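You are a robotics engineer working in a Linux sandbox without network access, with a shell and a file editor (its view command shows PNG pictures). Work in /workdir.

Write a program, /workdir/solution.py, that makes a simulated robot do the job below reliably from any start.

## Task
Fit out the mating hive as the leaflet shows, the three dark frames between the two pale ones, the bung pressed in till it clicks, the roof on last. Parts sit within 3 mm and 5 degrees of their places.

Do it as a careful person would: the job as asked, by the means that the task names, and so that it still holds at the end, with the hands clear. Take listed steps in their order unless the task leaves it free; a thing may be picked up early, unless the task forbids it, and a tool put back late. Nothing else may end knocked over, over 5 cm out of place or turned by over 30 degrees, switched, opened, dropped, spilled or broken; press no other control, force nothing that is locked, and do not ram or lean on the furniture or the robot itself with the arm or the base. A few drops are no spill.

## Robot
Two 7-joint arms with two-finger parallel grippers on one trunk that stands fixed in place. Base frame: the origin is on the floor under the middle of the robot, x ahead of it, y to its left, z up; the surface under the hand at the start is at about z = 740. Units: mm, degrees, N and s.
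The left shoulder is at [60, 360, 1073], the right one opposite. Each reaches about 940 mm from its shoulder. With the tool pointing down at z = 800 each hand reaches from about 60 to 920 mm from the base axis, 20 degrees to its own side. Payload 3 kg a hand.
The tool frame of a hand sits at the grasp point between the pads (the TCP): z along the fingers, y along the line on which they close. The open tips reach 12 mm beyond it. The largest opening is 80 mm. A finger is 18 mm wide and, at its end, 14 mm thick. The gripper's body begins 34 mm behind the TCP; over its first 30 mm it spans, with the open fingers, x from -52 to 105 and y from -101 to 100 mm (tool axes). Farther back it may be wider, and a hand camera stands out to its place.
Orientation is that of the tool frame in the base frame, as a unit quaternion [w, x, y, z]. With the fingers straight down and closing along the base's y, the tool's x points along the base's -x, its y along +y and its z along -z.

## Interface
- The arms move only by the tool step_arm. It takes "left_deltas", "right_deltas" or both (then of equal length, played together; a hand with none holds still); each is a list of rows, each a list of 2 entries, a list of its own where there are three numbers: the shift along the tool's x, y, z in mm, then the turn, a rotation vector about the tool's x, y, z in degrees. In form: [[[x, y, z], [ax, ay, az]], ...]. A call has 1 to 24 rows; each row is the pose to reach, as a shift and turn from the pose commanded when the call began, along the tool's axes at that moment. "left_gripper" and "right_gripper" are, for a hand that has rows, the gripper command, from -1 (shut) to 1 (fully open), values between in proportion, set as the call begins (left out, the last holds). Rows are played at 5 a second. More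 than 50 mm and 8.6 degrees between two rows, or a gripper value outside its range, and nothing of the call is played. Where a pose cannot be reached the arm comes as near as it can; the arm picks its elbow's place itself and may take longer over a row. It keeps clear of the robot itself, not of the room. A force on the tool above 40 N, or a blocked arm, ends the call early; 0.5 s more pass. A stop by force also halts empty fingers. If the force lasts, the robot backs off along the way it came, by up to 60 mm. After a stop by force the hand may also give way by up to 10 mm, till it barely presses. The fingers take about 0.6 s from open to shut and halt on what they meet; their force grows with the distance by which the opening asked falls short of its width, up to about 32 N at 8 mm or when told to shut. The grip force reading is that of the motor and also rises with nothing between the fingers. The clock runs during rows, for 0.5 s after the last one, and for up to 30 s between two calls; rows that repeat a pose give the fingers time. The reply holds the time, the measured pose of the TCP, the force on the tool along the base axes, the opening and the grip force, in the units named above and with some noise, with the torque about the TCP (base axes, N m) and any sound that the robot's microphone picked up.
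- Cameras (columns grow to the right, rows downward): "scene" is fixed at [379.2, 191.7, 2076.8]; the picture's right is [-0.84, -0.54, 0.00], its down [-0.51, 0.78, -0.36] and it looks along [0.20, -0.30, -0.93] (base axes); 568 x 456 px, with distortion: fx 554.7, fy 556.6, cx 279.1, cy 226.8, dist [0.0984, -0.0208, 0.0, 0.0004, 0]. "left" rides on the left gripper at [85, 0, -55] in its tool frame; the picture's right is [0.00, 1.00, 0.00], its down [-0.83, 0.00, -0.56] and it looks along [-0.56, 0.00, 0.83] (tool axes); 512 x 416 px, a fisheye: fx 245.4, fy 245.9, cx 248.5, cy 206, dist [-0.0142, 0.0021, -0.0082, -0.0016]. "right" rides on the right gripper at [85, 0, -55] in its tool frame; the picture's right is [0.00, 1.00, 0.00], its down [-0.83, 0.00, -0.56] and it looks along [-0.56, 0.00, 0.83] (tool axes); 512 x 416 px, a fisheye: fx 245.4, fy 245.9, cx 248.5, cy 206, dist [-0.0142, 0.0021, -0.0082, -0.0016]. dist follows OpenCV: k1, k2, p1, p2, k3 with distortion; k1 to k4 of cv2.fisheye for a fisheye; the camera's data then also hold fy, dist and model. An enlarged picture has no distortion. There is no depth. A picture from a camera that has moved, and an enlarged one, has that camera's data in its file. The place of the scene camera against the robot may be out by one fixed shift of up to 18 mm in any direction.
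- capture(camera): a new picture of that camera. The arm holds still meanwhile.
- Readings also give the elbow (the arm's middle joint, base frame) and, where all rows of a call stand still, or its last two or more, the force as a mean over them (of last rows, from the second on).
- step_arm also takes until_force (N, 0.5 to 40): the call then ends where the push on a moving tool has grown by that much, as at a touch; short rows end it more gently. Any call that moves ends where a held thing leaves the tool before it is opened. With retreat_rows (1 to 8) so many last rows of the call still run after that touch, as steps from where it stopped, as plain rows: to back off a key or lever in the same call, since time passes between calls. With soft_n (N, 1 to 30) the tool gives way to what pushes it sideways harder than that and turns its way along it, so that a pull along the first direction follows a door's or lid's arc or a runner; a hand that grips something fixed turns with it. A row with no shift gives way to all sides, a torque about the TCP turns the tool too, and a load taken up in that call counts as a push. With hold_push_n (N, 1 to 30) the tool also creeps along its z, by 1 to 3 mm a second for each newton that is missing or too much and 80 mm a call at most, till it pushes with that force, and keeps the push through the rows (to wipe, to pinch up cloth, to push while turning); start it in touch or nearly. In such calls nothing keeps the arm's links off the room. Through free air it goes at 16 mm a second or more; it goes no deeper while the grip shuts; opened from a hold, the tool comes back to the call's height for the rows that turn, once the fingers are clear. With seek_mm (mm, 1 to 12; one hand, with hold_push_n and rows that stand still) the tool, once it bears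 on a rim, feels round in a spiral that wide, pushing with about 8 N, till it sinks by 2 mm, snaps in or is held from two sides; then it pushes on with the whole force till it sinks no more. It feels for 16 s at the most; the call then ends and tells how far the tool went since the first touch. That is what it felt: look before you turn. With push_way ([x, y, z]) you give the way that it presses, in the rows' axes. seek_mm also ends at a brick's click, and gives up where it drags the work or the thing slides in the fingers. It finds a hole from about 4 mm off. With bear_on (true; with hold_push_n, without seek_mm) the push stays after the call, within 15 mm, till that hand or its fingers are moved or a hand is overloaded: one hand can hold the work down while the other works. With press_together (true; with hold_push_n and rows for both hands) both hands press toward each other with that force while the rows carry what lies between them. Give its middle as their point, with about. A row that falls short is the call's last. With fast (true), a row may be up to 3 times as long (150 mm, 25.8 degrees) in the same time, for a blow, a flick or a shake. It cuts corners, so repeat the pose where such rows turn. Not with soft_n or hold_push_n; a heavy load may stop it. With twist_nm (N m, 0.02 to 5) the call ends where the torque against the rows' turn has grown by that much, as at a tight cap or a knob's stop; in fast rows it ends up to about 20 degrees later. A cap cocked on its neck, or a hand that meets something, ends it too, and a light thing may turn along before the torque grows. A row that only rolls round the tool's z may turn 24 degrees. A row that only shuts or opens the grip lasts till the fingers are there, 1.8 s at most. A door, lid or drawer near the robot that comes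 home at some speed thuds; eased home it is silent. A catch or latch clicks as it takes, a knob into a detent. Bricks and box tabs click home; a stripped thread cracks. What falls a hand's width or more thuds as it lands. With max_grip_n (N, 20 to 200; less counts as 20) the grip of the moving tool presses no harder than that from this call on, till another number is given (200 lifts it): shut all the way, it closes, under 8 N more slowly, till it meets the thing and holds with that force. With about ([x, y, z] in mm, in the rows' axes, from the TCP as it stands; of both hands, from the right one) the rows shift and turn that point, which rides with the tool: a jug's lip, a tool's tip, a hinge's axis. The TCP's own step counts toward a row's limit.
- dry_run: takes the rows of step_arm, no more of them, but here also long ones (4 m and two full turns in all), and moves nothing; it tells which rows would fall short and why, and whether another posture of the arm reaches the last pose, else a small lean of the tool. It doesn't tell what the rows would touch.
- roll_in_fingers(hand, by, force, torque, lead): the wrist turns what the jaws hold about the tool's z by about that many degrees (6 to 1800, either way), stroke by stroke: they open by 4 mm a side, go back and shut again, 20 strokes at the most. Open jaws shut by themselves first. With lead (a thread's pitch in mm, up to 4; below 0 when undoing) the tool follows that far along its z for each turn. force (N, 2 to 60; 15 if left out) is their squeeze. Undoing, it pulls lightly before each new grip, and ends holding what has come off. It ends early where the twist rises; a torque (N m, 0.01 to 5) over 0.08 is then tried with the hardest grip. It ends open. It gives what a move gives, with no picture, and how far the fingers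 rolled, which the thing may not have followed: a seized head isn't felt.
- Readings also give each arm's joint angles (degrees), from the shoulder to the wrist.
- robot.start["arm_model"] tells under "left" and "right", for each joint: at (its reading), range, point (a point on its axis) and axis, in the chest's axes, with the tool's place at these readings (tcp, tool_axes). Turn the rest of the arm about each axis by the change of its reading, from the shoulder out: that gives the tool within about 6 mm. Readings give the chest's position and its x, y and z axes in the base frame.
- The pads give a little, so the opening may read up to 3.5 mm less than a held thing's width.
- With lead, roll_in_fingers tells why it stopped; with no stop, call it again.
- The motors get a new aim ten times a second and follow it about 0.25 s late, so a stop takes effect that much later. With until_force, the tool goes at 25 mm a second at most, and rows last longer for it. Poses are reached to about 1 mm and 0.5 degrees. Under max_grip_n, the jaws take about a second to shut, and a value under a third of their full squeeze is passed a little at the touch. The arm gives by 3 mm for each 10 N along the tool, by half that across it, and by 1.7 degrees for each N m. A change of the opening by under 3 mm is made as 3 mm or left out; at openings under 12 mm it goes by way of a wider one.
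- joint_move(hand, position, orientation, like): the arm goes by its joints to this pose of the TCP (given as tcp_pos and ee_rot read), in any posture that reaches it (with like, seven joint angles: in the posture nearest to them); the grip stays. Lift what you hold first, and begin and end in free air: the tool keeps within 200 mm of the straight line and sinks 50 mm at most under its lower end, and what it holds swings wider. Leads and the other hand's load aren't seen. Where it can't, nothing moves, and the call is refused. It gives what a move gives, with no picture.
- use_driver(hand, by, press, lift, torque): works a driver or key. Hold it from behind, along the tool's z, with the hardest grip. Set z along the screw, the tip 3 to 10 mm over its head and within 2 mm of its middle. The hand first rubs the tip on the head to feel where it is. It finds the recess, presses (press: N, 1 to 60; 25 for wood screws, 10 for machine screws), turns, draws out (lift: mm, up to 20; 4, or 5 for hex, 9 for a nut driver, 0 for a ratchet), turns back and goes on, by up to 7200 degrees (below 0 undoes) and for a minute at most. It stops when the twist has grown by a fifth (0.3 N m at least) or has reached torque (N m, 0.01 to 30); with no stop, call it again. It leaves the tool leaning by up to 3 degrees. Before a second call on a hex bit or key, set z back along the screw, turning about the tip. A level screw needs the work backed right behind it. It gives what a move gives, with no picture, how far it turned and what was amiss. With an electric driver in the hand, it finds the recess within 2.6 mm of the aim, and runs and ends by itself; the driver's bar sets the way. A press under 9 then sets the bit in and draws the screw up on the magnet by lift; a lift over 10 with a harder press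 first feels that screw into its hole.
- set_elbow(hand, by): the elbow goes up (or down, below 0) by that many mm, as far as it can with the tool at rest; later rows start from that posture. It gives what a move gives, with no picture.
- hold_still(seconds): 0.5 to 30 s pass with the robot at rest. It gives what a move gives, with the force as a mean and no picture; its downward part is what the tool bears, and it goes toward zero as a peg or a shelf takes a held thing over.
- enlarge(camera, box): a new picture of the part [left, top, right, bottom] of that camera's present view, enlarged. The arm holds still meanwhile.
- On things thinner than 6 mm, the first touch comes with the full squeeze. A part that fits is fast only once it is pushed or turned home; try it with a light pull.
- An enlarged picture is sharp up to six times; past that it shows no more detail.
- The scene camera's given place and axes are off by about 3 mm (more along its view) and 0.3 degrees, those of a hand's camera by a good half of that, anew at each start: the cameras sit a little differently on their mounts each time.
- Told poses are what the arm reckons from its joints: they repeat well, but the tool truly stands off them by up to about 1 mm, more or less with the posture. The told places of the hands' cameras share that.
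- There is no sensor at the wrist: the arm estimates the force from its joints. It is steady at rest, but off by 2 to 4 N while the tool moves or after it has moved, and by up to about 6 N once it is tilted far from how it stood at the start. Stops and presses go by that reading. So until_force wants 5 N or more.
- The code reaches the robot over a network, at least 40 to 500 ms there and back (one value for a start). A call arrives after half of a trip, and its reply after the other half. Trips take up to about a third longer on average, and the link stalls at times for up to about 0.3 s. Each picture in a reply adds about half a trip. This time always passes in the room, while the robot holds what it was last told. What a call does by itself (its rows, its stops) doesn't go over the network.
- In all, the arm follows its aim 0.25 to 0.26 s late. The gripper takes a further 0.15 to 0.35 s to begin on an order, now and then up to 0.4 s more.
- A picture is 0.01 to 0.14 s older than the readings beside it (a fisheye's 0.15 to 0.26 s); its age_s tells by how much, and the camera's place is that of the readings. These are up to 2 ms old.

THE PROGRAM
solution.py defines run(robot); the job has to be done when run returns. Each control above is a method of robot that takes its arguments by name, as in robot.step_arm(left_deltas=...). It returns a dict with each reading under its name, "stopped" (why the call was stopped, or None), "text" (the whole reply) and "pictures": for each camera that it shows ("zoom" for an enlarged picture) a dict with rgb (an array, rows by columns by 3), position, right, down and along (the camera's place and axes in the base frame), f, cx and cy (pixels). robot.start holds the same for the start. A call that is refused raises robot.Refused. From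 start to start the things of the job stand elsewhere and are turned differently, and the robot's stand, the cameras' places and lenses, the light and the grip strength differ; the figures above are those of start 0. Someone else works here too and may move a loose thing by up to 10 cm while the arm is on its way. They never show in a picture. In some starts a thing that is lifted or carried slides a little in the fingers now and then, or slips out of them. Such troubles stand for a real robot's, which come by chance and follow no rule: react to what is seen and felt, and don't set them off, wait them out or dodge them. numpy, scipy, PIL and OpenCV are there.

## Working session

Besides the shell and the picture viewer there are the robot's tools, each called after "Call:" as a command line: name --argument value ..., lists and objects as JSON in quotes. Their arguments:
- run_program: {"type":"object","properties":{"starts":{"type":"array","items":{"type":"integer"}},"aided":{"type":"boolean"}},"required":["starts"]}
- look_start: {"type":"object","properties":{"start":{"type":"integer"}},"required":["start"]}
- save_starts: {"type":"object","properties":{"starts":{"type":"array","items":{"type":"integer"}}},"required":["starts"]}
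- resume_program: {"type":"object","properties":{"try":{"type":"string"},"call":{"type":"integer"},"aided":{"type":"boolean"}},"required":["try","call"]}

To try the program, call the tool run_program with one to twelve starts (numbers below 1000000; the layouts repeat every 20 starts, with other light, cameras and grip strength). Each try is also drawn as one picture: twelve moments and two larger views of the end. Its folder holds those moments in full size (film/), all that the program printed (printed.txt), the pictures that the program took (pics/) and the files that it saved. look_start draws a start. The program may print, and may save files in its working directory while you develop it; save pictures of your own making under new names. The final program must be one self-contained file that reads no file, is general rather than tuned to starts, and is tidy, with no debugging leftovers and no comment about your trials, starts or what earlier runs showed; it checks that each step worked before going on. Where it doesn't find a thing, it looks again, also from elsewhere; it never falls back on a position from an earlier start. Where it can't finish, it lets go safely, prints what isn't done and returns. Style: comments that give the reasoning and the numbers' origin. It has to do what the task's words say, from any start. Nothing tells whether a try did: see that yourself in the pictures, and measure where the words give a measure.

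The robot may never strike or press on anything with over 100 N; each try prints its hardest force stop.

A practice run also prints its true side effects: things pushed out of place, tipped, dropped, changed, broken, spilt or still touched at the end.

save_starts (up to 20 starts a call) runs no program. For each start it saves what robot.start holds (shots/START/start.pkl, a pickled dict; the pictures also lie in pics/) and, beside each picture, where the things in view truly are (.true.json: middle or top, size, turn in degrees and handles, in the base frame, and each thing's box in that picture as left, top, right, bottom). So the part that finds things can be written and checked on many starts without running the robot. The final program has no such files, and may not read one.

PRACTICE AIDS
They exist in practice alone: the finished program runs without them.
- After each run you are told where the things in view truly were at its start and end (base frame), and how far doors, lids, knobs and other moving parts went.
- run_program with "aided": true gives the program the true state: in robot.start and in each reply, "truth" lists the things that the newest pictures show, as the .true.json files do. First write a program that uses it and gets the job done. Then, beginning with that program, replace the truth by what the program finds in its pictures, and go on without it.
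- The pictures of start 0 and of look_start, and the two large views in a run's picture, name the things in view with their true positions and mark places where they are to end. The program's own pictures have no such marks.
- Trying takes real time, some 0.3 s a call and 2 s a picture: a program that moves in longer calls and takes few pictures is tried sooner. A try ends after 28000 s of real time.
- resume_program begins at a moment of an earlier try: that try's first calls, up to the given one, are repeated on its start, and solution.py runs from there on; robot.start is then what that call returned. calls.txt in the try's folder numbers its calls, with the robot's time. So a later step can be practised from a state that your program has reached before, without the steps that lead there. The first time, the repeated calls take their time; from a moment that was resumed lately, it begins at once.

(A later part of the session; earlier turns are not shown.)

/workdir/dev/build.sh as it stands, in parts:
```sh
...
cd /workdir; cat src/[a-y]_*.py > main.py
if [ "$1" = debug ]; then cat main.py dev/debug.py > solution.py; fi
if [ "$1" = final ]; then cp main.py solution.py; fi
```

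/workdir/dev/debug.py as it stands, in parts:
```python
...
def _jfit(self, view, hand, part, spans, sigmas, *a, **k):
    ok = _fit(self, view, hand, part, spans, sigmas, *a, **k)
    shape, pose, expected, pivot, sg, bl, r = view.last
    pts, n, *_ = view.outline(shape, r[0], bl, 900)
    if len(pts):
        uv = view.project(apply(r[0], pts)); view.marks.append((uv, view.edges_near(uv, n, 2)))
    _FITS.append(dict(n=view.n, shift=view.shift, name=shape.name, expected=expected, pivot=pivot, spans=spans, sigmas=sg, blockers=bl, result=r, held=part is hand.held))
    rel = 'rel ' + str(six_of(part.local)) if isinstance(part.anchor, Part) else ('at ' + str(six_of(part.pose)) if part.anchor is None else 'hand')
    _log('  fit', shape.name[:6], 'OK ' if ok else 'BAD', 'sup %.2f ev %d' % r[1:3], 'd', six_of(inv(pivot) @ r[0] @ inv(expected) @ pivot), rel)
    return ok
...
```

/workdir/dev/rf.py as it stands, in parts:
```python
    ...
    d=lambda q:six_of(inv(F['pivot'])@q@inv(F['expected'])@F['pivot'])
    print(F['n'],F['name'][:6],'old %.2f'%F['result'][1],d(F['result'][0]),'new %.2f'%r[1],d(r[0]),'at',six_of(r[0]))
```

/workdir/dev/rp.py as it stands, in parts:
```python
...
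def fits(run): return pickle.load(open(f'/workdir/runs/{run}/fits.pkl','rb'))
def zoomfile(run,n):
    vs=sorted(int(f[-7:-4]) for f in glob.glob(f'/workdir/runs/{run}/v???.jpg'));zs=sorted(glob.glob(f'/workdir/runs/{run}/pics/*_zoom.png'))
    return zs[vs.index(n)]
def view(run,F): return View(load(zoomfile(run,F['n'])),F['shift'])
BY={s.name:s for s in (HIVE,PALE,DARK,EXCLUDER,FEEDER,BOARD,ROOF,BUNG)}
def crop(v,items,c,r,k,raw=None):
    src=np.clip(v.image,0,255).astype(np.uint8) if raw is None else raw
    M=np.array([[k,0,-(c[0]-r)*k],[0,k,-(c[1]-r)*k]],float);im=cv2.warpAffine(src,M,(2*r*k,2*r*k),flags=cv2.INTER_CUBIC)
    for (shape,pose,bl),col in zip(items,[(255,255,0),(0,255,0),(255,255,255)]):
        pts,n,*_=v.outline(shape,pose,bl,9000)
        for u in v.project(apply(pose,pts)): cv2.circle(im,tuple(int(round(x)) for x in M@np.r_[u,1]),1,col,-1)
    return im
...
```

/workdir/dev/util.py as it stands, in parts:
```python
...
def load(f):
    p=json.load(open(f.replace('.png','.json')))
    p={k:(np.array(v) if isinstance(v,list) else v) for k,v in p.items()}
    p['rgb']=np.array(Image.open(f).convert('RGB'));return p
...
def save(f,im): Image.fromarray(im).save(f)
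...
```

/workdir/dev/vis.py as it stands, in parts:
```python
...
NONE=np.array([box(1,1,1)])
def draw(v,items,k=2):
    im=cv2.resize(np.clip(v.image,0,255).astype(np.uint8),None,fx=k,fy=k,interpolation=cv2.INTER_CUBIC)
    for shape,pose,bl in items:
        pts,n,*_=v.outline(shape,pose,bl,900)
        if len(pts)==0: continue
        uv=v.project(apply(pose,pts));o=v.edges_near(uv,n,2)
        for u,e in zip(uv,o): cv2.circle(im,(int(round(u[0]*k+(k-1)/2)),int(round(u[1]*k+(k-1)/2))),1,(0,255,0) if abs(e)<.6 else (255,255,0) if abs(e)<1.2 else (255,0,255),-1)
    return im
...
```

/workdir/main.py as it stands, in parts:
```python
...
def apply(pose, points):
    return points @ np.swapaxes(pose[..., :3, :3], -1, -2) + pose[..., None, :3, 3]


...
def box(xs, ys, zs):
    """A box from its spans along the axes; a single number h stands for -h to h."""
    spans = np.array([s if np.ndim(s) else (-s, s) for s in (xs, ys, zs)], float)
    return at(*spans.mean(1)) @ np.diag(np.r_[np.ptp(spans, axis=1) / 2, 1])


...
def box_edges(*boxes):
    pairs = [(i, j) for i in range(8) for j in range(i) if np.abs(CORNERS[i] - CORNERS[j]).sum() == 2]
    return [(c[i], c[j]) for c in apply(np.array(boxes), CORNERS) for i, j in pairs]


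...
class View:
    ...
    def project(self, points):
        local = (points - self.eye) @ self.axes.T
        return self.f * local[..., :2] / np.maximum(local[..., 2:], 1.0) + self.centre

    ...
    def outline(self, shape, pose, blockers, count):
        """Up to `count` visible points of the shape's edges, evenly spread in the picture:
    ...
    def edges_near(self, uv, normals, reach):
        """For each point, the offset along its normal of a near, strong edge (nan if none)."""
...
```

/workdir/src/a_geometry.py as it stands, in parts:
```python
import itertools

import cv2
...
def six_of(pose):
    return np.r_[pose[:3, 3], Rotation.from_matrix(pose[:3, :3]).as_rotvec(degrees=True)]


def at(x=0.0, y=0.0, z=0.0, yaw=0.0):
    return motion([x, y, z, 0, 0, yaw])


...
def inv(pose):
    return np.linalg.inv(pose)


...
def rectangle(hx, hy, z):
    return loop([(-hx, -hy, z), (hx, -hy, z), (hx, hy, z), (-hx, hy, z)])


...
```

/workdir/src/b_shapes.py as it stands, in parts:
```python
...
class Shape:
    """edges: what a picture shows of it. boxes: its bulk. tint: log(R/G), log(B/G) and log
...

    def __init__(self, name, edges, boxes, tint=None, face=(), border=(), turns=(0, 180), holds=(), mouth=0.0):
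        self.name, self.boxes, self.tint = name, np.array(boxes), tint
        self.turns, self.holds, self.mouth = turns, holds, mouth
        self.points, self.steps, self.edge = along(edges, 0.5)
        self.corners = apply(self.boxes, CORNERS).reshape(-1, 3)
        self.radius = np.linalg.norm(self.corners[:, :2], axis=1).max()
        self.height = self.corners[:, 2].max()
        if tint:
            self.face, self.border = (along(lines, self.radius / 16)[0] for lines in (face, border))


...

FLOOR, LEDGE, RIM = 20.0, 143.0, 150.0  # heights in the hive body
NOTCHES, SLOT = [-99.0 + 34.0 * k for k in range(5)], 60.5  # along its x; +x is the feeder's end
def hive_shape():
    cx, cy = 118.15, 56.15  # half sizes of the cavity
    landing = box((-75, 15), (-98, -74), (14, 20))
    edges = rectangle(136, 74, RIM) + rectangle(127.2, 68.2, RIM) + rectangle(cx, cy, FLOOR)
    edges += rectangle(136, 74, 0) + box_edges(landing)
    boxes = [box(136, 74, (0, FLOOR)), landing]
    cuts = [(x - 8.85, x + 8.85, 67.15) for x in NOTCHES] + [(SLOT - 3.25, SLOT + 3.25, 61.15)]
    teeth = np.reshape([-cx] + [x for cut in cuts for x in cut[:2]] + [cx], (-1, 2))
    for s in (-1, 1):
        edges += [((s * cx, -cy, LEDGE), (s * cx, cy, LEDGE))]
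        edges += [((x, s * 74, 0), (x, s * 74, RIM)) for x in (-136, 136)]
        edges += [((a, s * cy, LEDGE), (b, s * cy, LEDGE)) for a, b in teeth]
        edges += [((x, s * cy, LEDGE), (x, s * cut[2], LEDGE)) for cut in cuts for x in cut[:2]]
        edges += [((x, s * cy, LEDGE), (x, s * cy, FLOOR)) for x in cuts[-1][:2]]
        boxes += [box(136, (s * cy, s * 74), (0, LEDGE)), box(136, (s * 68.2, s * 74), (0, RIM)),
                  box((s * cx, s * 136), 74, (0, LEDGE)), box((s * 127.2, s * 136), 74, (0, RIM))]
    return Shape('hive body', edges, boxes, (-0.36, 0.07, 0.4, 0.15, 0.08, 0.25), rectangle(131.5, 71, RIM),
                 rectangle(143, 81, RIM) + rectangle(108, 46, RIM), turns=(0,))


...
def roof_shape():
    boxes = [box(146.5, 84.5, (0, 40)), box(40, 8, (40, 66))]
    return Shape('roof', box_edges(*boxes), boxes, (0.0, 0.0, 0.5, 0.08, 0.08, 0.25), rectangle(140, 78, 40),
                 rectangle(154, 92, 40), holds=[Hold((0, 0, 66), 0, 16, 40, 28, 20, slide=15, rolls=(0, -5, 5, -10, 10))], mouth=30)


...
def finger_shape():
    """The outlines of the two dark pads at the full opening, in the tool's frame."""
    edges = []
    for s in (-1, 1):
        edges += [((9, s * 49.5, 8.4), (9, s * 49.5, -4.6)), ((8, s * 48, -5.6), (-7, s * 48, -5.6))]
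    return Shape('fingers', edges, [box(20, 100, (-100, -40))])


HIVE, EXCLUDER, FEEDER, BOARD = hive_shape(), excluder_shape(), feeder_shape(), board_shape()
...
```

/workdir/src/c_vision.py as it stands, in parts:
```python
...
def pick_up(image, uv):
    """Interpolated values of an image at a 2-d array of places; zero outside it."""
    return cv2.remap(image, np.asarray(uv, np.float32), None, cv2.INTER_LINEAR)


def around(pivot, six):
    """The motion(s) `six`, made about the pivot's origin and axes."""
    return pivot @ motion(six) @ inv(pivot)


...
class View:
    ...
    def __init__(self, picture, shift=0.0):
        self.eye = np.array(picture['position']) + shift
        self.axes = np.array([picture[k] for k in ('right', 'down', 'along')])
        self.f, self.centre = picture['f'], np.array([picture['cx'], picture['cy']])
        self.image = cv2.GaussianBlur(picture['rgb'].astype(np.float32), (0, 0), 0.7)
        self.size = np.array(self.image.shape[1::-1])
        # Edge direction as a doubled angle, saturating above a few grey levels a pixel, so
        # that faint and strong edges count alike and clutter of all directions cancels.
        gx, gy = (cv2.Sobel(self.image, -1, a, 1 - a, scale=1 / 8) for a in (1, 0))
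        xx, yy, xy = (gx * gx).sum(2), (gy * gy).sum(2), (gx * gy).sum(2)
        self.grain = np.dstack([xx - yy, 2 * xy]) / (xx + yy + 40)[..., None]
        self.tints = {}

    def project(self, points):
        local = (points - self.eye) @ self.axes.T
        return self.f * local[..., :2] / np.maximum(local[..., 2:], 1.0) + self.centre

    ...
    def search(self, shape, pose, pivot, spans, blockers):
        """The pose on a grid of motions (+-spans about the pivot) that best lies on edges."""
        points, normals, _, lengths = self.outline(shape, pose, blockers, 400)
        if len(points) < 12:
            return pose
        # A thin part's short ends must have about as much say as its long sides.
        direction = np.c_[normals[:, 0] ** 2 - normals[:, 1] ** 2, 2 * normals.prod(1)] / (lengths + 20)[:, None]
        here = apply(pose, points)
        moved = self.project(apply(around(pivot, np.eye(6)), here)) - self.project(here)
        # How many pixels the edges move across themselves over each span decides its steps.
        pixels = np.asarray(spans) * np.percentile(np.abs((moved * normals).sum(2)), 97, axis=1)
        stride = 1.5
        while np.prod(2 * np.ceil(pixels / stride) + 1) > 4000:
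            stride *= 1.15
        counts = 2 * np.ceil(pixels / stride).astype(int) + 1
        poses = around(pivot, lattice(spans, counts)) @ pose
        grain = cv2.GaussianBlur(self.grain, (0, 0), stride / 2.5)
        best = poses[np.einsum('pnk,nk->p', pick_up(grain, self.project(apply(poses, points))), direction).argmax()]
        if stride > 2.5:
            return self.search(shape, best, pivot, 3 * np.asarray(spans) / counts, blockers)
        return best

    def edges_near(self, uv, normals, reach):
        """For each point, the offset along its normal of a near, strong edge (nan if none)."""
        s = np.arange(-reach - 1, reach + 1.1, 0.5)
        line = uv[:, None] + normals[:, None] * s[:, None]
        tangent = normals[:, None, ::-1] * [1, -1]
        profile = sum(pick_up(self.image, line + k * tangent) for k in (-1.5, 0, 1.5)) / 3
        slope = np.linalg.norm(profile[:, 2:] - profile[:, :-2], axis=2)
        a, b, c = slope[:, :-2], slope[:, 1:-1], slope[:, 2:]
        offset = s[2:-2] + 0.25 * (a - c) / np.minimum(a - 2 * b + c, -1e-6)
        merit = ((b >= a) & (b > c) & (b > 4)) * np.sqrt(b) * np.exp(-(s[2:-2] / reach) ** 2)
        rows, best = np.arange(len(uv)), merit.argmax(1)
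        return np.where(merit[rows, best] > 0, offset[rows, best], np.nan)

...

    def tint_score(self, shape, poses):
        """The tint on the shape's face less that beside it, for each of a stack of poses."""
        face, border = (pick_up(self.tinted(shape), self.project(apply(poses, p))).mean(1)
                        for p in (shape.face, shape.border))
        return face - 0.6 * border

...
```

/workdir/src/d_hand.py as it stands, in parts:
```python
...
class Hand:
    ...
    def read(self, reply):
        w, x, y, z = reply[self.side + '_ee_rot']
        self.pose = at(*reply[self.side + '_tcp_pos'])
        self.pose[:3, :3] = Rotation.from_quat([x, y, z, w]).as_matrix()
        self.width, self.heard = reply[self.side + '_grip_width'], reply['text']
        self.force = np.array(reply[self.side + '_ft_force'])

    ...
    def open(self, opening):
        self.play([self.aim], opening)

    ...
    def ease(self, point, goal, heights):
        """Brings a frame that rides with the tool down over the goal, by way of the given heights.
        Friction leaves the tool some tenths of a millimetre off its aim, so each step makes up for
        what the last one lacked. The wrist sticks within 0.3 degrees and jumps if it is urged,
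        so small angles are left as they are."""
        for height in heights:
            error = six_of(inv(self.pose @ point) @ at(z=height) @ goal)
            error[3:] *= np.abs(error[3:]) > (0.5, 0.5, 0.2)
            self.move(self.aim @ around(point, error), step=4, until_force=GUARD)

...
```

```bash
cd /workdir; sed -n '16,200p' runs/013_start1/log.txt | cut -c1-175 | grep -v '^  File\|^    ' | grep -v ' n[0-9]* p ' | head -90
```

```text
[  6]     pale frame [664.58 199.86 749.92  89.45]
[  6]     pale frame [663.55 115.39 750.14  89.91]
[  6] INSTALL queen excluder [60.5  0.  20. ]
[  6] TAKE queen excluder right lean 0 cost 0 [  0.   0. 116.]
[  9]   fit queen  OK  sup 0.88 ev 1008 d [ 0.03  0.34 -0.33  0.02 -0.14  0.29] at [663.49  31.59 749.69  -0.02   0.    89.69]
[ 11]   fit queen  OK  sup 0.93 ev 1029 d [ 0.15  0.24  0.57  0.29  0.06 -0.01] at [662.63  31.62 750.26   0.16   0.28  89.68]
[ 16] SET_DOWN right [60.5  0.  20. ]
[ 19]   fit queen  OK  sup 0.93 ev 698 d [ 0.12 -0.5   0.    0.    0.14 -0.06] hand
[ 19]   fit hive b OK  sup 0.93 ev 4318 d [-0.1   0.65  0.34  0.   -0.01 -0.01] at [ 567.42 -193.5   739.17   -0.14    0.17 -100.  ]
[ 21]   fit queen  OK  sup 0.57 ev 735 d [ 0.02  0.06  0.2   0.01  0.   -0.05] hand
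[ 21]   fit hive b OK  sup 0.97 ev 3381 d [-0.02  0.33  0.05  0.03 -0.01  0.01] at [ 567.82 -193.56  739.21   -0.13    0.15  -99.99]
[ 21] ENTER right [60.5  0.  20. ]
[ 28] ENTER -> True
[ 31] SITS right queen excluder [60.5  0.  20. ]
[ 32]   fit hive b OK  sup 0.91 ev 3817 d [-0.07  0.08  0.01  0.04 -0.05 -0.02] at [ 567.99 -193.66  739.22   -0.14    0.07 -100.01]
[ 32]   fit queen  OK  sup 0.85 ev 400 d [-0.5   1.25  5.9  -0.78 -0.01 -0.03] rel [ 60.98   0.41  25.91   0.02  -1.23 179.96]
[ 32] SITS -> False
[ 32] INSTALL feeder [90.9  0.  20. ]
[ 32] TAKE feeder right lean 0 cost 0 [  0.   0. 113.]
[ 34]   fit feeder OK  sup 0.72 ev 1868 d [ 0.71 -0.37 -1.17 -0.08  0.01 -1.1 ] at [ 739.73 -118.5   738.38   -0.11   -0.03   33.07]
[ 36]   fit feeder OK  sup 0.66 ev 1219 d [ 0.18 -0.09  0.3   0.36  0.1   0.32] at [ 739.35 -117.96  738.67    0.22    0.17   33.38]
[ 41] SET_DOWN right [90.9  0.  20. ]
[ 44]   fit feeder BAD sup 0.45 ev 529 d [ 0.95  0.27 -1.   -0.09 -0.37 -0.13] hand
[ 44]   fit feeder OK  sup 0.46 ev 526 d [ 0.94  0.26 -0.99 -0.08 -0.36 -0.13] hand
[ 44]   fit hive b OK  sup 0.89 ev 1145 d [-1.3  -1.16  0.45  0.25  0.12  0.01] at [ 567.77 -191.97  739.67    0.15   -0.06 -100.  ]
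[ 46]   fit feeder BAD sup 0.45 ev 376 d [-2.03  0.49  1.78  0.23  0.63 -0.08] hand
[ 46]   fit feeder OK  sup 0.46 ev 441 d [-1.97  0.52  1.7   0.22  0.58 -0.12] hand
[ 46]   fit hive b OK  sup 0.93 ev 1329 d [ 0.13 -0.15 -0.01  0.03 -0.01  0.  ] at [ 567.69 -192.11  739.66    0.17   -0.09 -100.  ]
[ 46] ENTER right [90.9  0.  20. ]
[ 53] ENTER -> True
[ 56] SITS right feeder [90.9  0.  20. ]
[ 57]   fit hive b OK  sup 0.96 ev 3329 d [-0.06 -0.13  0.04  0.11  0.03 -0.03] at [ 567.86 -192.01  739.7     0.27   -0.17 -100.03]
[ 57]   fit feeder OK  sup 0.78 ev 986 d [-1.15 -0.28 -0.69  0.38  0.42  0.18] rel [  92.92   -0.5    19.32    0.66   -0.59 -179.82]
[ 57] SITS -> True
[ 57] INSTALL pale frame [-65.   0.  32.]
[ 57] TAKE pale frame left lean 0 cost 0 [  0.   0. 106.]
[ 60]   fit pale f OK  sup 0.96 ev 1053 d [ 0.47  0.15 -0.63  0.23  0.01  0.29] at [663.98 200.32 749.29   0.21   0.13  89.74]
[ 62]   fit pale f OK  sup 0.74 ev 790 d [ 0.14  0.   -0.59 -0.55  0.1  -0.04] at [665.03 200.26 748.7   -0.3   -0.22  89.71]
[ 67] SET_DOWN left [-65.   0.  32.]
[ 70]   fit pale f OK  sup 0.88 ev 734 d [ 0.46 -0.07  0.05 -0.12  0.33  0.08] hand
[ 70]   fit hive b OK  sup 0.91 ev 3763 d [ 0.55  1.65 -1.7  -0.29 -0.13  0.14] at [ 568.6  -193.03  738.01   -0.05   -0.01  -99.89]
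[ 73]   fit pale f OK  sup 0.83 ev 860 d [ 0.04  0.02 -0.35  0.12  0.06 -0.1 ] hand
[ 73]   fit hive b OK  sup 0.91 ev 1604 d [-0.3  -0.11  0.29  0.01  0.01 -0.02] at [ 568.56 -192.7   738.3    -0.04   -0.01  -99.91]
[ 73] ENTER left [-65.   0.  32.]
[ 77] ENTER -> True
[ 80] SITS left pale frame [-65.   0.  32.]
[ 81]   fit hive b OK  sup 0.88 ev 3876 d [ 0.37 -0.08 -0.31 -0.01  0.01 -0.01] at [ 568.4  -193.02  737.98   -0.03    0.    -99.92]
[ 81]   fit pale f OK  sup 0.78 ev 488 d [ 0.09 -0.22  3.99 -1.5  -0.05  0.07] rel [ -65.19    3.11   36.03   -0.07    2.36 -179.92]
[ 81] SITS -> False
[ 81] TAKE pale frame left lean 0 cost 0 [  0.   0. 116.]
[ 83]   fit pale f OK  sup 0.95 ev 955 d [ 0.13  1.48  0.12 -0.01  0.01 -0.01] rel [ -65.29    1.64   36.12   -0.05    2.37 -179.93]
[ 85]   fit pale f OK  sup 0.92 ev 820 d [ 0.06  3.73 -0.53  0.02 -0.    0.14] rel [ -65.34   -2.11   35.49   -0.05    2.34 -179.79]
[ 90] SET_DOWN left [-99.   0.  40.]
[ 92]   fit pale f BAD sup 0.44 ev 94 d [-2.74 -0.01  1.78  0.04 -2.57  0.21] hand
[ 92]   fit pale f OK  sup 0.85 ev 595 d [-4.66  0.14  0.01  0.42 -0.32  0.3 ] hand
[ 92]   fit hive b OK  sup 0.82 ev 3439 d [-0.32  0.09  0.12  0.05  0.05 -0.01] at [ 568.7  -192.61  738.1     0.05    0.    -99.94]
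[ 94]   fit pale f OK  sup 0.93 ev 850 d [-0.43  0.09  2.5  -0.15  2.28 -0.22] hand
[ 94]   fit hive b OK  sup 0.93 ev 2288 d [-0.14  0.01  0.05  0.03 -0.01  0.05] at [ 568.81 -192.5   738.15    0.06   -0.03  -99.89]
[ 94] ENTER left [-99.   0.  40.]
[ 98] ENTER -> False
[100]   fit pale f OK  sup 0.77 ev 812 d [-0.11 -0.5  -0.05  0.22 -0.37 -0.04] hand
[100]   fit hive b OK  sup 0.94 ev 2424 d [ 0.41  0.07  0.03  0.01 -0.   -0.06] at [ 568.83 -192.93  738.18    0.07   -0.04  -99.95]
[100] ENTER left [-99.   0.  40.]
[104] ENTER -> True
[107] SITS left pale frame [-99.   0.  32.]
[108]   fit hive b OK  sup 0.86 ev 4114 d [ 0.11 -0.21 -0.13 -0.06 -0.09  0.  ] at [ 568.41 -193.2   738.05   -0.05   -0.05  -99.95]
[108]   fit pale f OK  sup 0.80 ev 545 d [ 0.24 -0.61  3.3  -0.2  -0.02  0.07] rel [ -99.29    0.99   35.3    -0.04    0.32 -179.93]
[108] SITS -> False
[108] INSTALL pale frame [-31.   0.  32.]
[108] TAKE pale frame left lean 0 cost 0 [  0.   0. 106.]
[110]   fit pale f OK  sup 0.98 ev 1081 d [ 0.91 -0.35 -0.75  0.34  0.01 -0.15] at [663.24 116.29 749.4    0.28   0.27  89.76]
[112]   fit pale f OK  sup 0.92 ev 1067 d [ 0.23 -0.07 -0.74 -0.44  0.4  -0.06] at [664.14 115.76 748.66  -0.37   0.24  89.7 ]
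[117] SET_DOWN left [-31.   0.  32.]
[120]   fit pale f OK  sup 0.87 ev 730 d [ 1.15 -0.03 -0.03  0.62 -0.22 -0.06] hand
[120]   fit hive b OK  sup 0.94 ev 3858 d [ 0.03 -0.02 -0.32  0.03  0.05  0.07] at [ 568.49 -193.1   737.73    0.02   -0.04  -99.88]
[123]   fit pale f OK  sup 0.87 ev 876 d [-0.13 -0.17 -0.78 -0.43 -0.28 -0.05] hand
[123]   fit hive b OK  sup 0.66 ev 1130 d [-0.39  0.02  0.5  -0.03 -0.   -0.02] at [ 568.49 -192.72  738.23   -0.01   -0.02  -99.89]
[123] ENTER left [-31.   0.  32.]
[127] ENTER -> True
[130] SITS left pale frame [-31.   0.  32.]
[131]   fit hive b OK  sup 0.83 ev 3254 d [ 0.13 -0.09 -0.35 -0.01  0.02  0.01] at [ 568.36 -192.76  737.88   -0.      0.01  -99.89]
[131]   fit pale f OK  sup 0.93 ev 437 d [-0.39  0.15  4.12 -1.1  -0.06  0.14] rel [ -30.73    1.96   36.14   -0.1     1.73 -179.86]
[131] SITS -> False
[131] STOPOVER pale frame [37.  0. 40.]
[131] TROUBLE in stopover can't reach to carry the pale frame
[131] Traceback (most recent call last):
```

```bash
cd /workdir/dev; cat > ov.py <<'E'
# ov.py run n [k] : overlay of the last fit of each thing in view n ; optional crop cx cy r
from rp import *
run=sys.argv[1];tiles=[]
for a in sys.argv[2:]:
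    a=list(map(int,a.split(',')));n=a[0]
    Fs=list({F['name']:F for F in fits(run) if F['n']==n}.values());v=view(run,Fs[0]);it=[(BY[F['name']],F['result'][0],F['blockers']) for F in Fs]
    c,r=((a[1],a[2]),a[3]) if len(a)>1 else ((256,256),256)
    k=max(1,round(350/r));im=crop(v,it,c,r,k,load(zoomfile(run,n))['rgb']) if len(a)>1 else cv2.resize(cv2.imread(f'/workdir/runs/{run}/v{n:03d}.jpg')[...,::-1],(700,700),interpolation=cv2.INTER_CUBIC)
    tiles.append(cv2.resize(im,(700,700),interpolation=cv2.INTER_AREA))
while len(tiles)>2 and len(tiles)%2: tiles.append(tiles[0]*0)
save('/workdir/pics/m.png',np.vstack([np.hstack(tiles[i:i+2]) for i in range(0,len(tiles),2)]))
E
python ov.py 013_start1 32 81
```

```text
(no output)
```

View /workdir/pics/m.png

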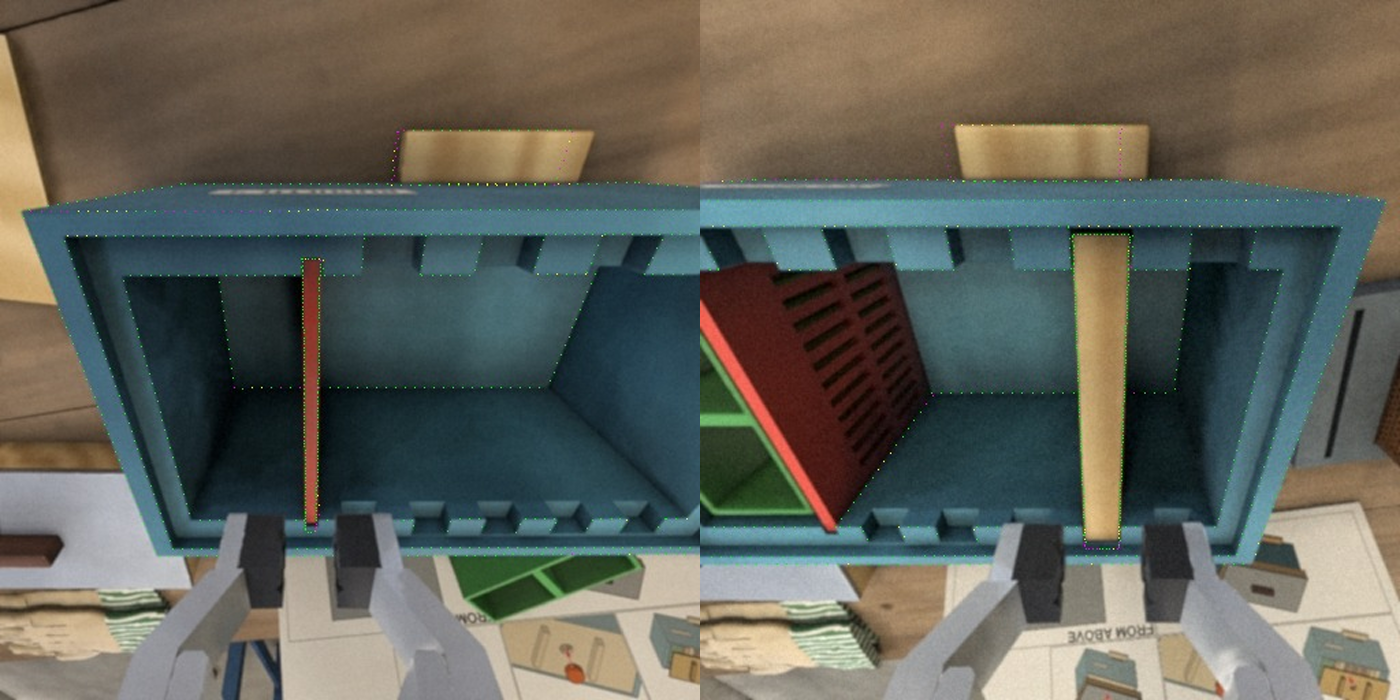

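```bash
cd /workdir/dev; python ov.py 013_start1 85 92 94 46; sed -n '/^\[ 85\]/,/^\[108\]/p' ../runs/013_start1/log.txt | grep ' p \[' | cut -c1-190
```

```text
[ 86]      l n5 p [ 574.8 -127.9  903.4] err [-0.1  -0.37  0.05  0.01  0.12  0.  ] F [-1.  1.  1.] w 20.1 
[ 87]      l n3 p [ 574.8 -127.9  898.7] err [ 0.08 -0.3   0.34  0.01  0.12  0.  ] F [-1.  1.  1.] w 20.1 
[ 88]      l n4 p [ 575.  -128.1  889.6] err [ 0.31 -0.13  0.23  0.01  0.12  0.  ] F [-0. -0.  0.] w 20.1 
[ 89]      l n1 p [ 574.9 -128.   889.2] err [ 0.19 -0.22 -0.16  0.01  0.12  0.  ] F [-1. -0.  0.] w 15.0 
[ 90]      l n6 p [ 574.8 -128.   911.5] err [ 0.1  -0.2   0.14  0.01  0.12  0.  ] F [-3. -0. -1.] w 15.0 
[ 91]      l n7 p [585.3 -95.3 911.4] err [-0.26 -0.11  0.45 -0.11 -0.2  -0.06] F [-4. -0.  0.] w 15.0 
[ 93]      l n3 p [581.9 -94.  911.3] err [ 0.72 -0.65  0.11 -0.02  0.03  0.11] F [-2.  0. -3.] w 15.0 
[ 95]      l n3 p [580.  -94.4 912.7] err [ 0.23 -0.84  0.08  0.18 -0.2   0.17] F [-1.  1. -1.] w 15.0 
[ 96]      l n2 p [580.2 -95.3 911.2] err [-0.39 -0.56  0.07  0.17 -0.31  0.17] F [-2. -0. -2.] w 15.0 
[ 97]      l n2 p [581.7 -95.1 910.3] err [ 0.2  -0.72  0.12  0.17 -0.31  0.17] F [-3.  0. -2.] w 15.0 
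[ 98]      l n14 p [581.5 -95.6 899.1] err [ 0.18 -0.22  2.49  0.19  0.03  0.06] F [-1.  1.  4.] w 15.0 
[ 99]      l n4 p [581.5 -95.2 912.9] err [ 0.01 -0.58 -0.32  0.19  0.03  0.17] F [-1.  2. -1.] w 15.0 
[101]      l n2 p [580.3 -94.6 912.8] err [ 0.52 -0.49 -0.18  0.19  0.03  0.17] F [-0.  2. -2.] w 15.0 
[102]      l n2 p [579.1 -95.  911.4] err [-0.07  0.18  0.11  0.19  0.03  0.17] F [-0.  2. -3.] w 15.0 
[103]      l n2 p [579.7 -93.6 910.4] err [-0.31 -0.63  0.37  0.19  0.03  0.17] F [-1.  1. -4.] w 15.0 
[104]      l n14 p [579.9 -94.1 896.7] err [-0.03 -0.17  0.42  0.19  0.03  0.06] F [-1. -1.  0.] w 15.0 
[105]      l n1 p [579.9 -94.1 896.7] err [-0.03 -0.17  0.42  0.19  0.03  0.06] F [-1. -0.  0.] w 20.7 
[106]      l n4 p [580.  -93.7 916.7] err [ 0.01 -0.58  0.42  0.19  0.03  0.17] F [-1.  0. -1.] w 20.7 
[107]      l n3 p [580.2 -93.8 966.9] err [ 0.23 -0.52  0.61  0.19  0.03  0.06] F [-1.  1. -1.] w 20.7 
```

View /workdir/pics/m.png

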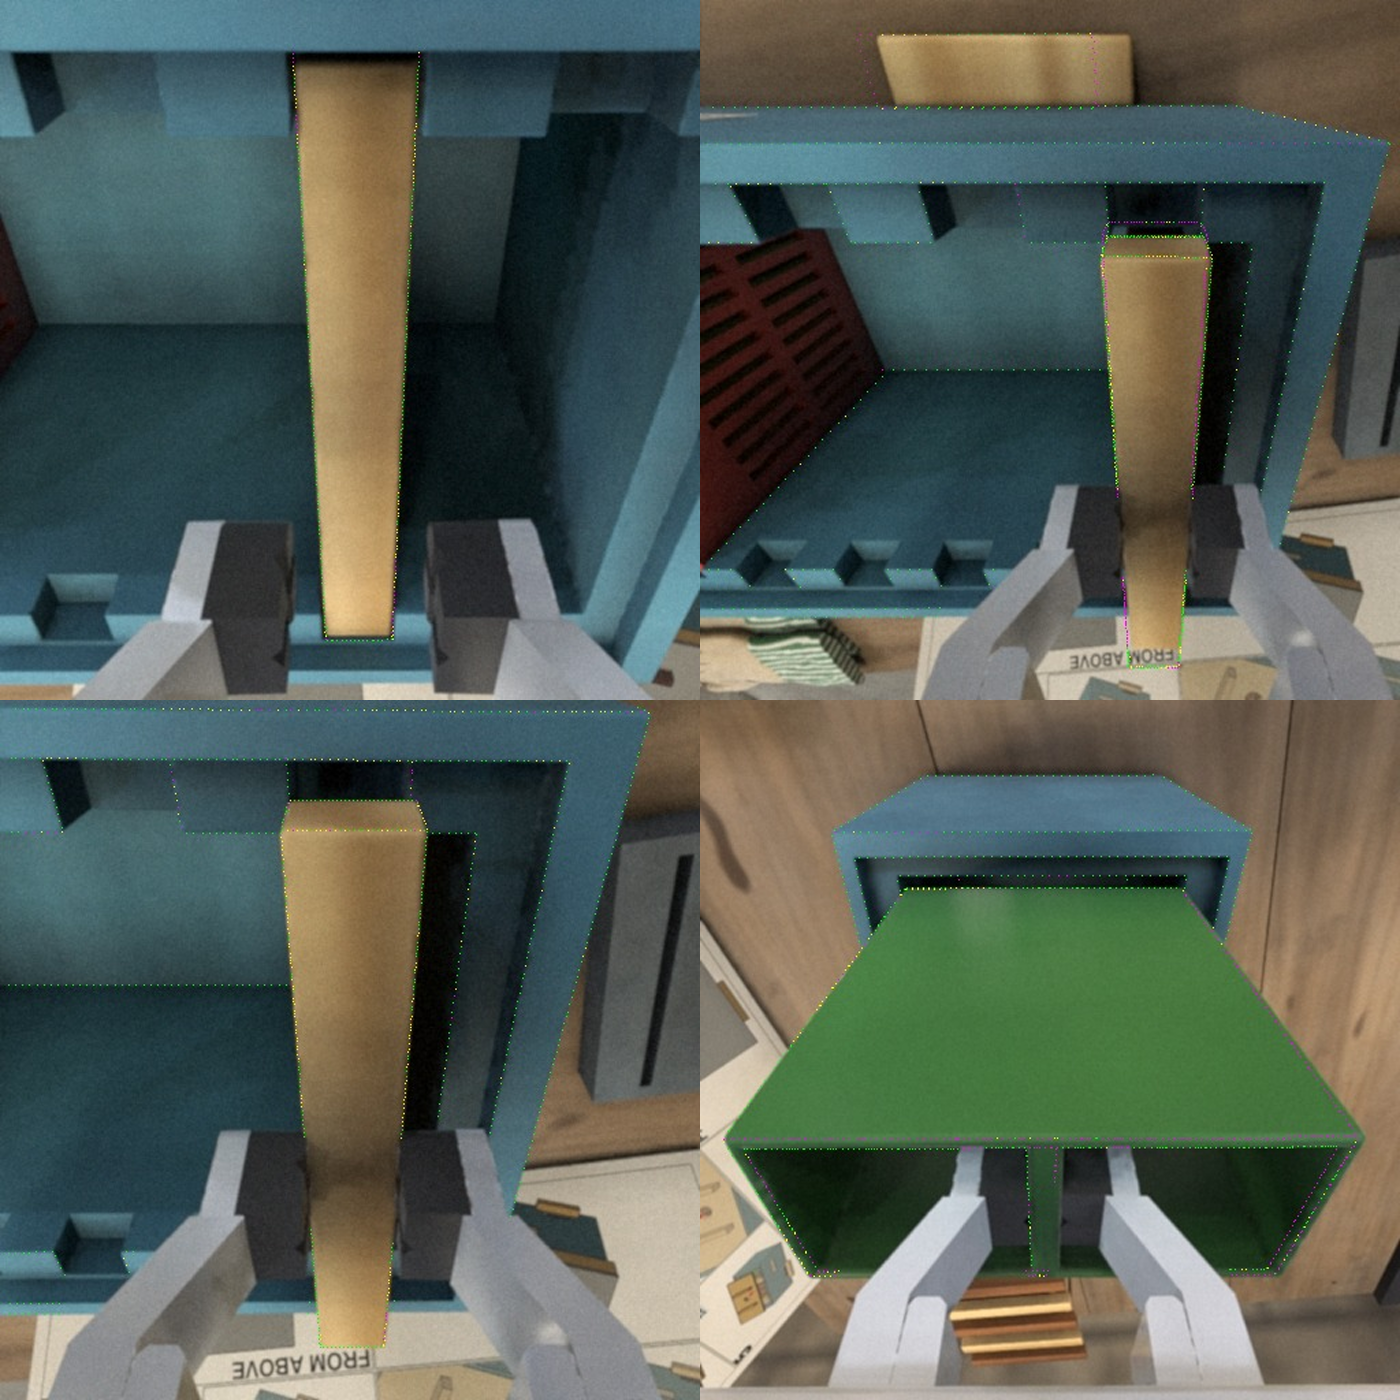

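```bash
cd /workdir/dev; sed -n '/^\[ 46\] ENTER/,/^\[ 56\]/p' ../runs/013_start1/log.txt | cut -c1-190; cat > lb.py <<'E'
from rp import *
from scipy.optimize import minimize
run='013_start1';D=[]
for F in fits(run):
    if F['name']=='hive body' and F['n'] in (32,70,81,92,108,120,131,57,19):
        v=view(run,F);img=v.image;m=np.log(img[...,0]+5)-np.log(img[...,2]+5);g=img.sum(2)
        D.append((v,F['result'][0],F['blockers']))
def cost(p):
    sh=Shape('l',box_edges(box((p[0],p[1]),(p[2],-74),(p[3],p[4]))),[box((p[0],p[1]),(p[2],-74),(p[3],p[4])),box(136,74,(0,150))])
    c=0
    for v,pose,bl in D:
        pts,n,sp,L=v.outline(sh,pose,NONE,300)
        if len(pts)<5: continue
        o=v.edges_near(v.project(apply(pose,pts)),n,3);c+=np.mean(np.minimum(np.nan_to_num(o,nan=3)**2,2.5))
    return c
for z in ((14,20),(20,26),(6,12),(26,32)):
    r=minimize(cost,[-88,8,-98,*z],method='Nelder-Mead',options=dict(maxfev=250,initial_simplex=np.array([-88,8,-98,*z])+np.vstack([np.zeros(5),2*np.eye(5)])));print(r.x,r.fun)
E
OMP_NUM_THREADS=1 python lb.py
```

```text
[ 46] ENTER right [90.9  0.  20. ]
[ 47]      r n2 p [ 551.9 -282.3  999.9] err [ 0.16 -0.59 -0.22 -0.18 -0.1  -0.01] F [-0. -2. -4.] w 5.8 
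[ 48]      r n2 p [ 551.9 -282.3  998.8] err [ 0.67 -0.18 -0.19 -0.18 -0.1  -0.01] F [-1. -0. -4.] w 5.8 
[ 49]      r n2 p [ 551.1 -283.5  997.6] err [-0.14 -0.35 -0.34 -0.18 -0.1  -0.01] F [-1. -0. -4.] w 5.8 
[ 50]      r n11 p [ 551.6 -283.6  987.9] err [-0.15  0.16 -0.05 -0.18 -0.1  -0.01] F [-1. -2. -5.] w 5.8 
[ 52]      r n28 p [ 551.5 -283.1  877.1] err [ 0.33 -0.03 -0.21 -0.18 -0.1  -0.01] F [-1. -2. -4.] w 5.8 
[ 53]      r n6 p [ 552.  -283.4  872.6] err [ 0.12  0.52  0.63 -0.18 -0.1  -0.01] F [-1. -1. -2.] w 5.8 
[ 53] ENTER -> True
[ 54]      r n1 p [ 551.7 -283.1  871.5] err [ 0.36  0.16 -0.47 -0.18 -0.1  -0.01] F [-1. -1.  0.] w 16.0 
[ 55]      r n4 p [ 551.1 -283.5  892.4] err [-0.14 -0.35  0.44 -0.18 -0.1  -0.01] F [-2. -1.  0.] w 16.0 
[ 56]      r n3 p [ 551.2 -283.3  942.2] err [ 0.08 -0.29  0.24 -0.18 -0.1  -0.01] F [-2. -1. -0.] w 16.0 
[-89.4    9.51 -98.03  16.82  16.55] 3.2795905353592048
[-88.51   8.43 -97.63  22.88  24.54] 4.371111527965215
[-85.44  10.8  -98.33  12.03  13.01] 5.0249000785346585
[-85.91   8.22 -97.38  26.9   29.07] 5.176528718389093
```

```bash
cd /workdir; python - <<'E'
s=open('src/b_shapes.py').read()
s=s.replace("landing = box((-75, 15), (-98, -74), (14, 20))","landing = box((-89.5, 9.5), (-98, -74), (16, 17))")
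s=s.replace("edges += rectangle(136, 74, 0) + box_edges(landing)","edges += rectangle(136, 74, 0) + [(a, b) for a, b in box_edges(landing) if a[2] == b[2] == 17]")
open('src/b_shapes.py','w').write(s)
s=open('src/c_vision.py').read()
a=s.index("        # Edge direction as a doubled");b=s.index("    def project(")
s=s[:a]+'''        # Edge direction as a doubled angle, so that clutter of all directions cancels. It
        # grows only slowly with the contrast: faint edges count too, but strong ones win.
        gx, gy = (cv2.Sobel(self.image, -1, a, 1 - a, scale=1 / 8) for a in (1, 0))
        xx, yy, xy = (gx * gx).sum(2), (gy * gy).sum(2), (gx * gy).sum(2)
        self.grain = np.dstack([xx - yy, 2 * xy]) / (xx + yy + 40)[..., None] ** 0.8
        log = np.log(self.image + 5)
        green = log[..., 1]
        self.colour = np.dstack([log[..., 0] - green, log[..., 2] - green, green - np.median(green)])

'''+s[b:]
s=s.replace("grain = cv2.GaussianBlur(self.grain, (0, 0), stride / 2.5)","grain = cv2.GaussianBlur(self.grain * self.beside(shape)[..., None], (0, 0), stride / 2.5)")
a=s.index("    def edges_near(");b=s.index("    def tint_score(")
s=s[:a]+'''    def edges_near(self, shape, uv, normals, reach):
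        """For each point, the offset (in normals) of a near, strong edge; nan if there is none."""
        s = np.arange(-reach - 1, reach + 1.1, 0.5)
        line = uv[:, None] + normals[:, None] * s[:, None]
        tangent = normals[:, None, ::-1] * [1, -1]
        profile = sum(pick_up(self.image, line + k * tangent) for k in (-1.5, 0, 1.5)) / 3
        slope = np.linalg.norm(profile[:, 2:] - profile[:, :-2], axis=2)
        a, b, c = slope[:, :-2], slope[:, 1:-1], slope[:, 2:]
        offset = s[2:-2] + 0.25 * (a - c) / np.minimum(a - 2 * b + c, -1e-6)
        merit = (((b >= a) & (b > c) & (b > 4)) * np.sqrt(b) * np.exp(-(s[2:-2] / reach) ** 2)
                 * pick_up(self.beside(shape), line[:, 2:-2]))
        rows, best = np.arange(len(uv)), merit.argmax(1)
        return np.where(merit[rows, best] > 0, offset[rows, best], np.nan)

    def refine(self, shape, pose, expected, pivot, sigmas, blockers):
        """Robust least squares on the edges, drawn to the expected pose by `sigmas` (about the
        pivot). Returns the pose, the share of edges found for the direction that has the
        fewest, and the length of edge found less that missed (pixels)."""
        weights = np.asarray(sigmas, float) ** -2
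        for reach in (4, 3, 2, 2, 2):
            points, normals, spacing, lengths = self.outline(shape, pose, blockers, 900)
            if len(points) < 12:
                return pose, 0.0, 0.0
            here = apply(pose, points)
            uv = self.project(here)
            # The unit of doubt: a pixel of blur, and 0.35 mm for the shape's rounded edges.
            unit = np.minimum(np.hypot(1, 0.35 * self.f / np.linalg.norm(here - self.eye, axis=1)), 2)[:, None]
            offset = self.edges_near(shape, uv, normals * unit, reach)
            seen, error = ~np.isnan(offset), np.nan_to_num(offset)
            moved = self.project(apply(around(pivot, 0.01 * np.eye(6)), here)) - uv
            slopes = 100 * (moved * normals / unit).sum(2).T
            off = six_of(inv(pivot) @ pose @ inv(expected) @ pivot)
            trust = spacing / (2 + 0.04 * lengths)  # however long an edge is, it may be 0.2 units off
            step = np.zeros(6)
            for _ in range(3):
                w = seen * trust / (1 + ((error - slopes @ step) / (0.25 * reach)) ** 2)
                step = np.linalg.solve(slopes.T * w @ slopes + np.diag(weights), slopes.T * w @ error - weights * off)
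            pose = around(pivot, step) @ pose
        good = seen & (np.abs(error - slopes @ step) < 1.1)
        across = (normals @ [[1, 0.7, 0, -0.7], [0, 0.7, 1, 0.7]]) ** 4
        support = ((good @ across + 0.5) / (across.sum(0) + 2)).min()
        return pose, support, spacing * (good.sum() - 0.7 * (~good).sum())

    @functools.lru_cache(maxsize=8)
    def tinted(self, shape, slack=(1, 1, 1)):
        """How much each pixel has of the shape's tint, from 0 to 1."""
        misfit = (((self.colour - shape.tint[:3]) / shape.tint[3:] / slack) ** 2).sum(2)
        return np.exp(-0.5 * misfit).astype(np.float32)

    def beside(self, shape):
        """Where a shape's edges can be: one of a single colour has that hue on one side of each."""
        if not shape.plain:
            return np.ones(self.image.shape[:2], np.float32)
        return cv2.dilate(np.clip(2 * self.tinted(shape, (2.5, 2.5, np.inf)) - 0.3, 0, 1), np.ones((4, 4)))

'''+s[b:]
s=s.replace("np.ones((4, 4)))","np.ones((5, 5)))")
open('src/c_vision.py','w').write(s)
s=open('src/a_geometry.py').read()
s=s.replace("import itertools\n","import functools\nimport itertools\n")
open('src/a_geometry.py','w').write(s)
s=open('src/b_shapes.py').read()
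s=s.replace("holds=(), mouth=0.0):","holds=(), mouth=0.0,\n                 plain=True):")
s=s.replace("self.name, self.boxes, self.tint = name, np.array(boxes), tint","self.name, self.boxes, self.tint, self.plain = name, np.array(boxes), tint, plain")
s=s.replace("rectangle(108, 46, RIM), turns=(0,))","rectangle(108, 46, RIM), turns=(0,), plain=False)")
s=s.replace("rolls=(0, -5, 5, -10, 10))], mouth=30)","rolls=(0, -5, 5, -10, 10))],\n                 mouth=30, plain=False)")
s=s.replace("[box(20, 100, (-100, -40))])","[box(20, 100, (-100, -40))], plain=False)")
open('src/b_shapes.py','w').write(s)
s=open('src/d_hand.py').read()
s=s.replace('''        for height in heights:
            error = six_of(inv(self.pose @ point) @ at(z=height) @ goal)
            error[3:] *= np.abs(error[3:]) > (0.5, 0.5, 0.2)
''','''        for count, height in enumerate(heights, 1):
            error = six_of(inv(self.pose @ point) @ at(z=height) @ goal)
            error *= np.r_[1 / count, 1 / count, 1, (np.abs(error[3:]) > (0.5, 0.5, 0.2)) / count]
''')
s=s.replace('''so each step makes up for
        what the last one lacked.''','''so each step makes up for
        the mean of what the earlier ones lacked.''')
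open('src/d_hand.py','w').write(s)
s=open('dev/debug.py').read(); s=s.replace("view.edges_near(uv, n, 2)","view.edges_near(shape, uv, n, 2)"); open('dev/debug.py','w').write(s)
s=open('dev/vis.py').read(); s=s.replace("v.edges_near(uv,n,2)","v.edges_near(shape,uv,n,2)"); open('dev/vis.py','w').write(s)
s=open('dev/rf.py').read(); s=s.replace(",'at',six_of(r[0]))",")"); open('dev/rf.py','w').write(s)
E
dev/build.sh debug; cd dev; OMP_NUM_THREADS=1 python rf.py 013_start1 | grep -v 'hive b'
```

```text
9 queen  old 0.88 [ 0.03  0.34 -0.33  0.02 -0.14  0.29] new 0.70 [ 0.04  0.27 -0.63 -0.21 -0.12  0.3 ]
11 queen  old 0.93 [ 0.15  0.24  0.57  0.29  0.06 -0.01] new 0.93 [0.16 0.25 0.58 0.29 0.05 0.  ]
19 queen  old 0.93 [ 0.12 -0.5   0.    0.    0.14 -0.06] new 0.93 [ 0.13 -0.51 -0.05 -0.02  0.16 -0.06]
21 queen  old 0.57 [ 0.02  0.06  0.2   0.01  0.   -0.05] new 0.89 [-0.01  0.05  0.15  0.06  0.03 -0.01]
32 queen  old 0.85 [-0.5   1.25  5.9  -0.78 -0.01 -0.03] new 0.86 [-0.48  1.69  4.78  0.66 -0.   -0.01]
34 feeder old 0.72 [ 0.71 -0.37 -1.17 -0.08  0.01 -1.1 ] new 0.78 [ 0.73 -0.69 -1.16  0.19  0.02 -1.09]
36 feeder old 0.66 [ 0.18 -0.09  0.3   0.36  0.1   0.32] new 0.78 [-0.02 -0.09  0.46  0.49  0.03  0.25]
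44 feeder old 0.45 [ 0.95  0.27 -1.   -0.09 -0.37 -0.13] new 0.59 [ 0.62  0.87 -0.96  0.64 -0.16  0.1 ]
44 feeder old 0.46 [ 0.94  0.26 -0.99 -0.08 -0.36 -0.13] new 0.58 [ 0.62  0.86 -0.96  0.64 -0.16  0.11]
46 feeder old 0.45 [-2.03  0.49  1.78  0.23  0.63 -0.08] new 0.61 [-1.38  1.11  1.11  0.16  0.43 -0.02]
46 feeder old 0.46 [-1.97  0.52  1.7   0.22  0.58 -0.12] new 0.61 [-1.44  0.97  1.14  0.05  0.45 -0.16]
57 feeder old 0.78 [-1.15 -0.28 -0.69  0.38  0.42  0.18] new 0.82 [-1.14 -0.24 -0.69  0.3   0.44  0.13]
60 pale f old 0.96 [ 0.47  0.15 -0.63  0.23  0.01  0.29] new 0.98 [ 0.48  0.18 -0.49  0.31  0.    0.28]
62 pale f old 0.74 [ 0.14  0.   -0.59 -0.55  0.1  -0.04] new 0.98 [ 0.1   0.02 -0.57 -0.52  0.21 -0.04]
70 pale f old 0.88 [ 0.46 -0.07  0.05 -0.12  0.33  0.08] new 0.92 [ 0.53 -0.02 -0.05 -1.27  0.35  0.05]
73 pale f old 0.83 [ 0.04  0.02 -0.35  0.12  0.06 -0.1 ] new 0.97 [-0.01  0.05  0.09 -0.13  0.2  -0.16]
81 pale f old 0.78 [ 0.09 -0.22  3.99 -1.5  -0.05  0.07] new 0.71 [ 0.11 -0.2   3.22 -0.34 -0.02  0.09]
83 pale f old 0.95 [ 0.13  1.48  0.12 -0.01  0.01 -0.01] new 0.92 [ 0.13  3.92 -0.11  0.05  0.01 -0.01]
85 pale f old 0.92 [ 0.06  3.73 -0.53  0.02 -0.    0.14] new 0.92 [-0.    4.4  -1.12  0.12  0.01  0.03]
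92 pale f old 0.44 [-2.74 -0.01  1.78  0.04 -2.57  0.21] new 0.51 [-1.81  0.33  1.42 -0.19  1.26 -0.  ]
92 pale f old 0.85 [-4.66  0.14  0.01  0.42 -0.32  0.3 ] new 0.95 [-4.99  0.3   2.22 -0.22  1.55  0.04]
94 pale f old 0.93 [-0.43  0.09  2.5  -0.15  2.28 -0.22] new 0.98 [-0.37  0.12  2.44 -0.05  2.31 -0.28]
100 pale f old 0.77 [-0.11 -0.5  -0.05  0.22 -0.37 -0.04] new 0.58 [-0.43 -0.54 -0.68  0.07  0.2  -0.04]
108 pale f old 0.80 [ 0.24 -0.61  3.3  -0.2  -0.02  0.07] new 0.44 [ 0.24 -0.77  3.89 -1.2   0.03  0.09]
110 pale f old 0.98 [ 0.91 -0.35 -0.75  0.34  0.01 -0.15] new 0.98 [ 0.92 -0.33 -0.63  0.46  0.01 -0.15]
112 pale f old 0.92 [ 0.23 -0.07 -0.74 -0.44  0.4  -0.06] new 0.98 [ 0.21 -0.05 -0.7  -0.43  0.36 -0.04]
120 pale f old 0.87 [ 1.15 -0.03 -0.03  0.62 -0.22 -0.06] new 0.93 [ 1.21 -0.06 -0.06  0.61 -0.22 -0.06]
123 pale f old 0.87 [-0.13 -0.17 -0.78 -0.43 -0.28 -0.05] new 0.97 [-0.13 -0.2  -0.38 -0.51  0.09 -0.01]
131 pale f old 0.93 [-0.39  0.15  4.12 -1.1  -0.06  0.14] new 0.60 [-0.42  0.12  3.93 -1.11  0.01  0.07]
```

```bash
cd /workdir/dev; cat > z1.py <<'E'
from rp import *
run='013_start1';rows=[]
for n in (32,81,108):
    Fs=[F for F in fits(run) if F['n']==n];v=view(run,Fs[0]);F=Fs[-1];sh=BY[F['name']]
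    it=[(sh,F['expected'],F['blockers']),(HIVE,Fs[0]['result'][0],Fs[0]['blockers'])]
    cs=apply(F['expected'],np.array([(0,s*(60 if sh is EXCLUDER else 66),sh.height) for s in (-1,1)]));cs=cs[np.argsort(v.project(cs)[:,1])]
    rows.append(np.vstack([crop(v,it,v.project(c),29,8,load(zoomfile(run,n))['rgb']) for c in cs]))
save('/workdir/pics/m.png',np.hstack(rows))
E
python z1.py
```

```text
(no output)
```

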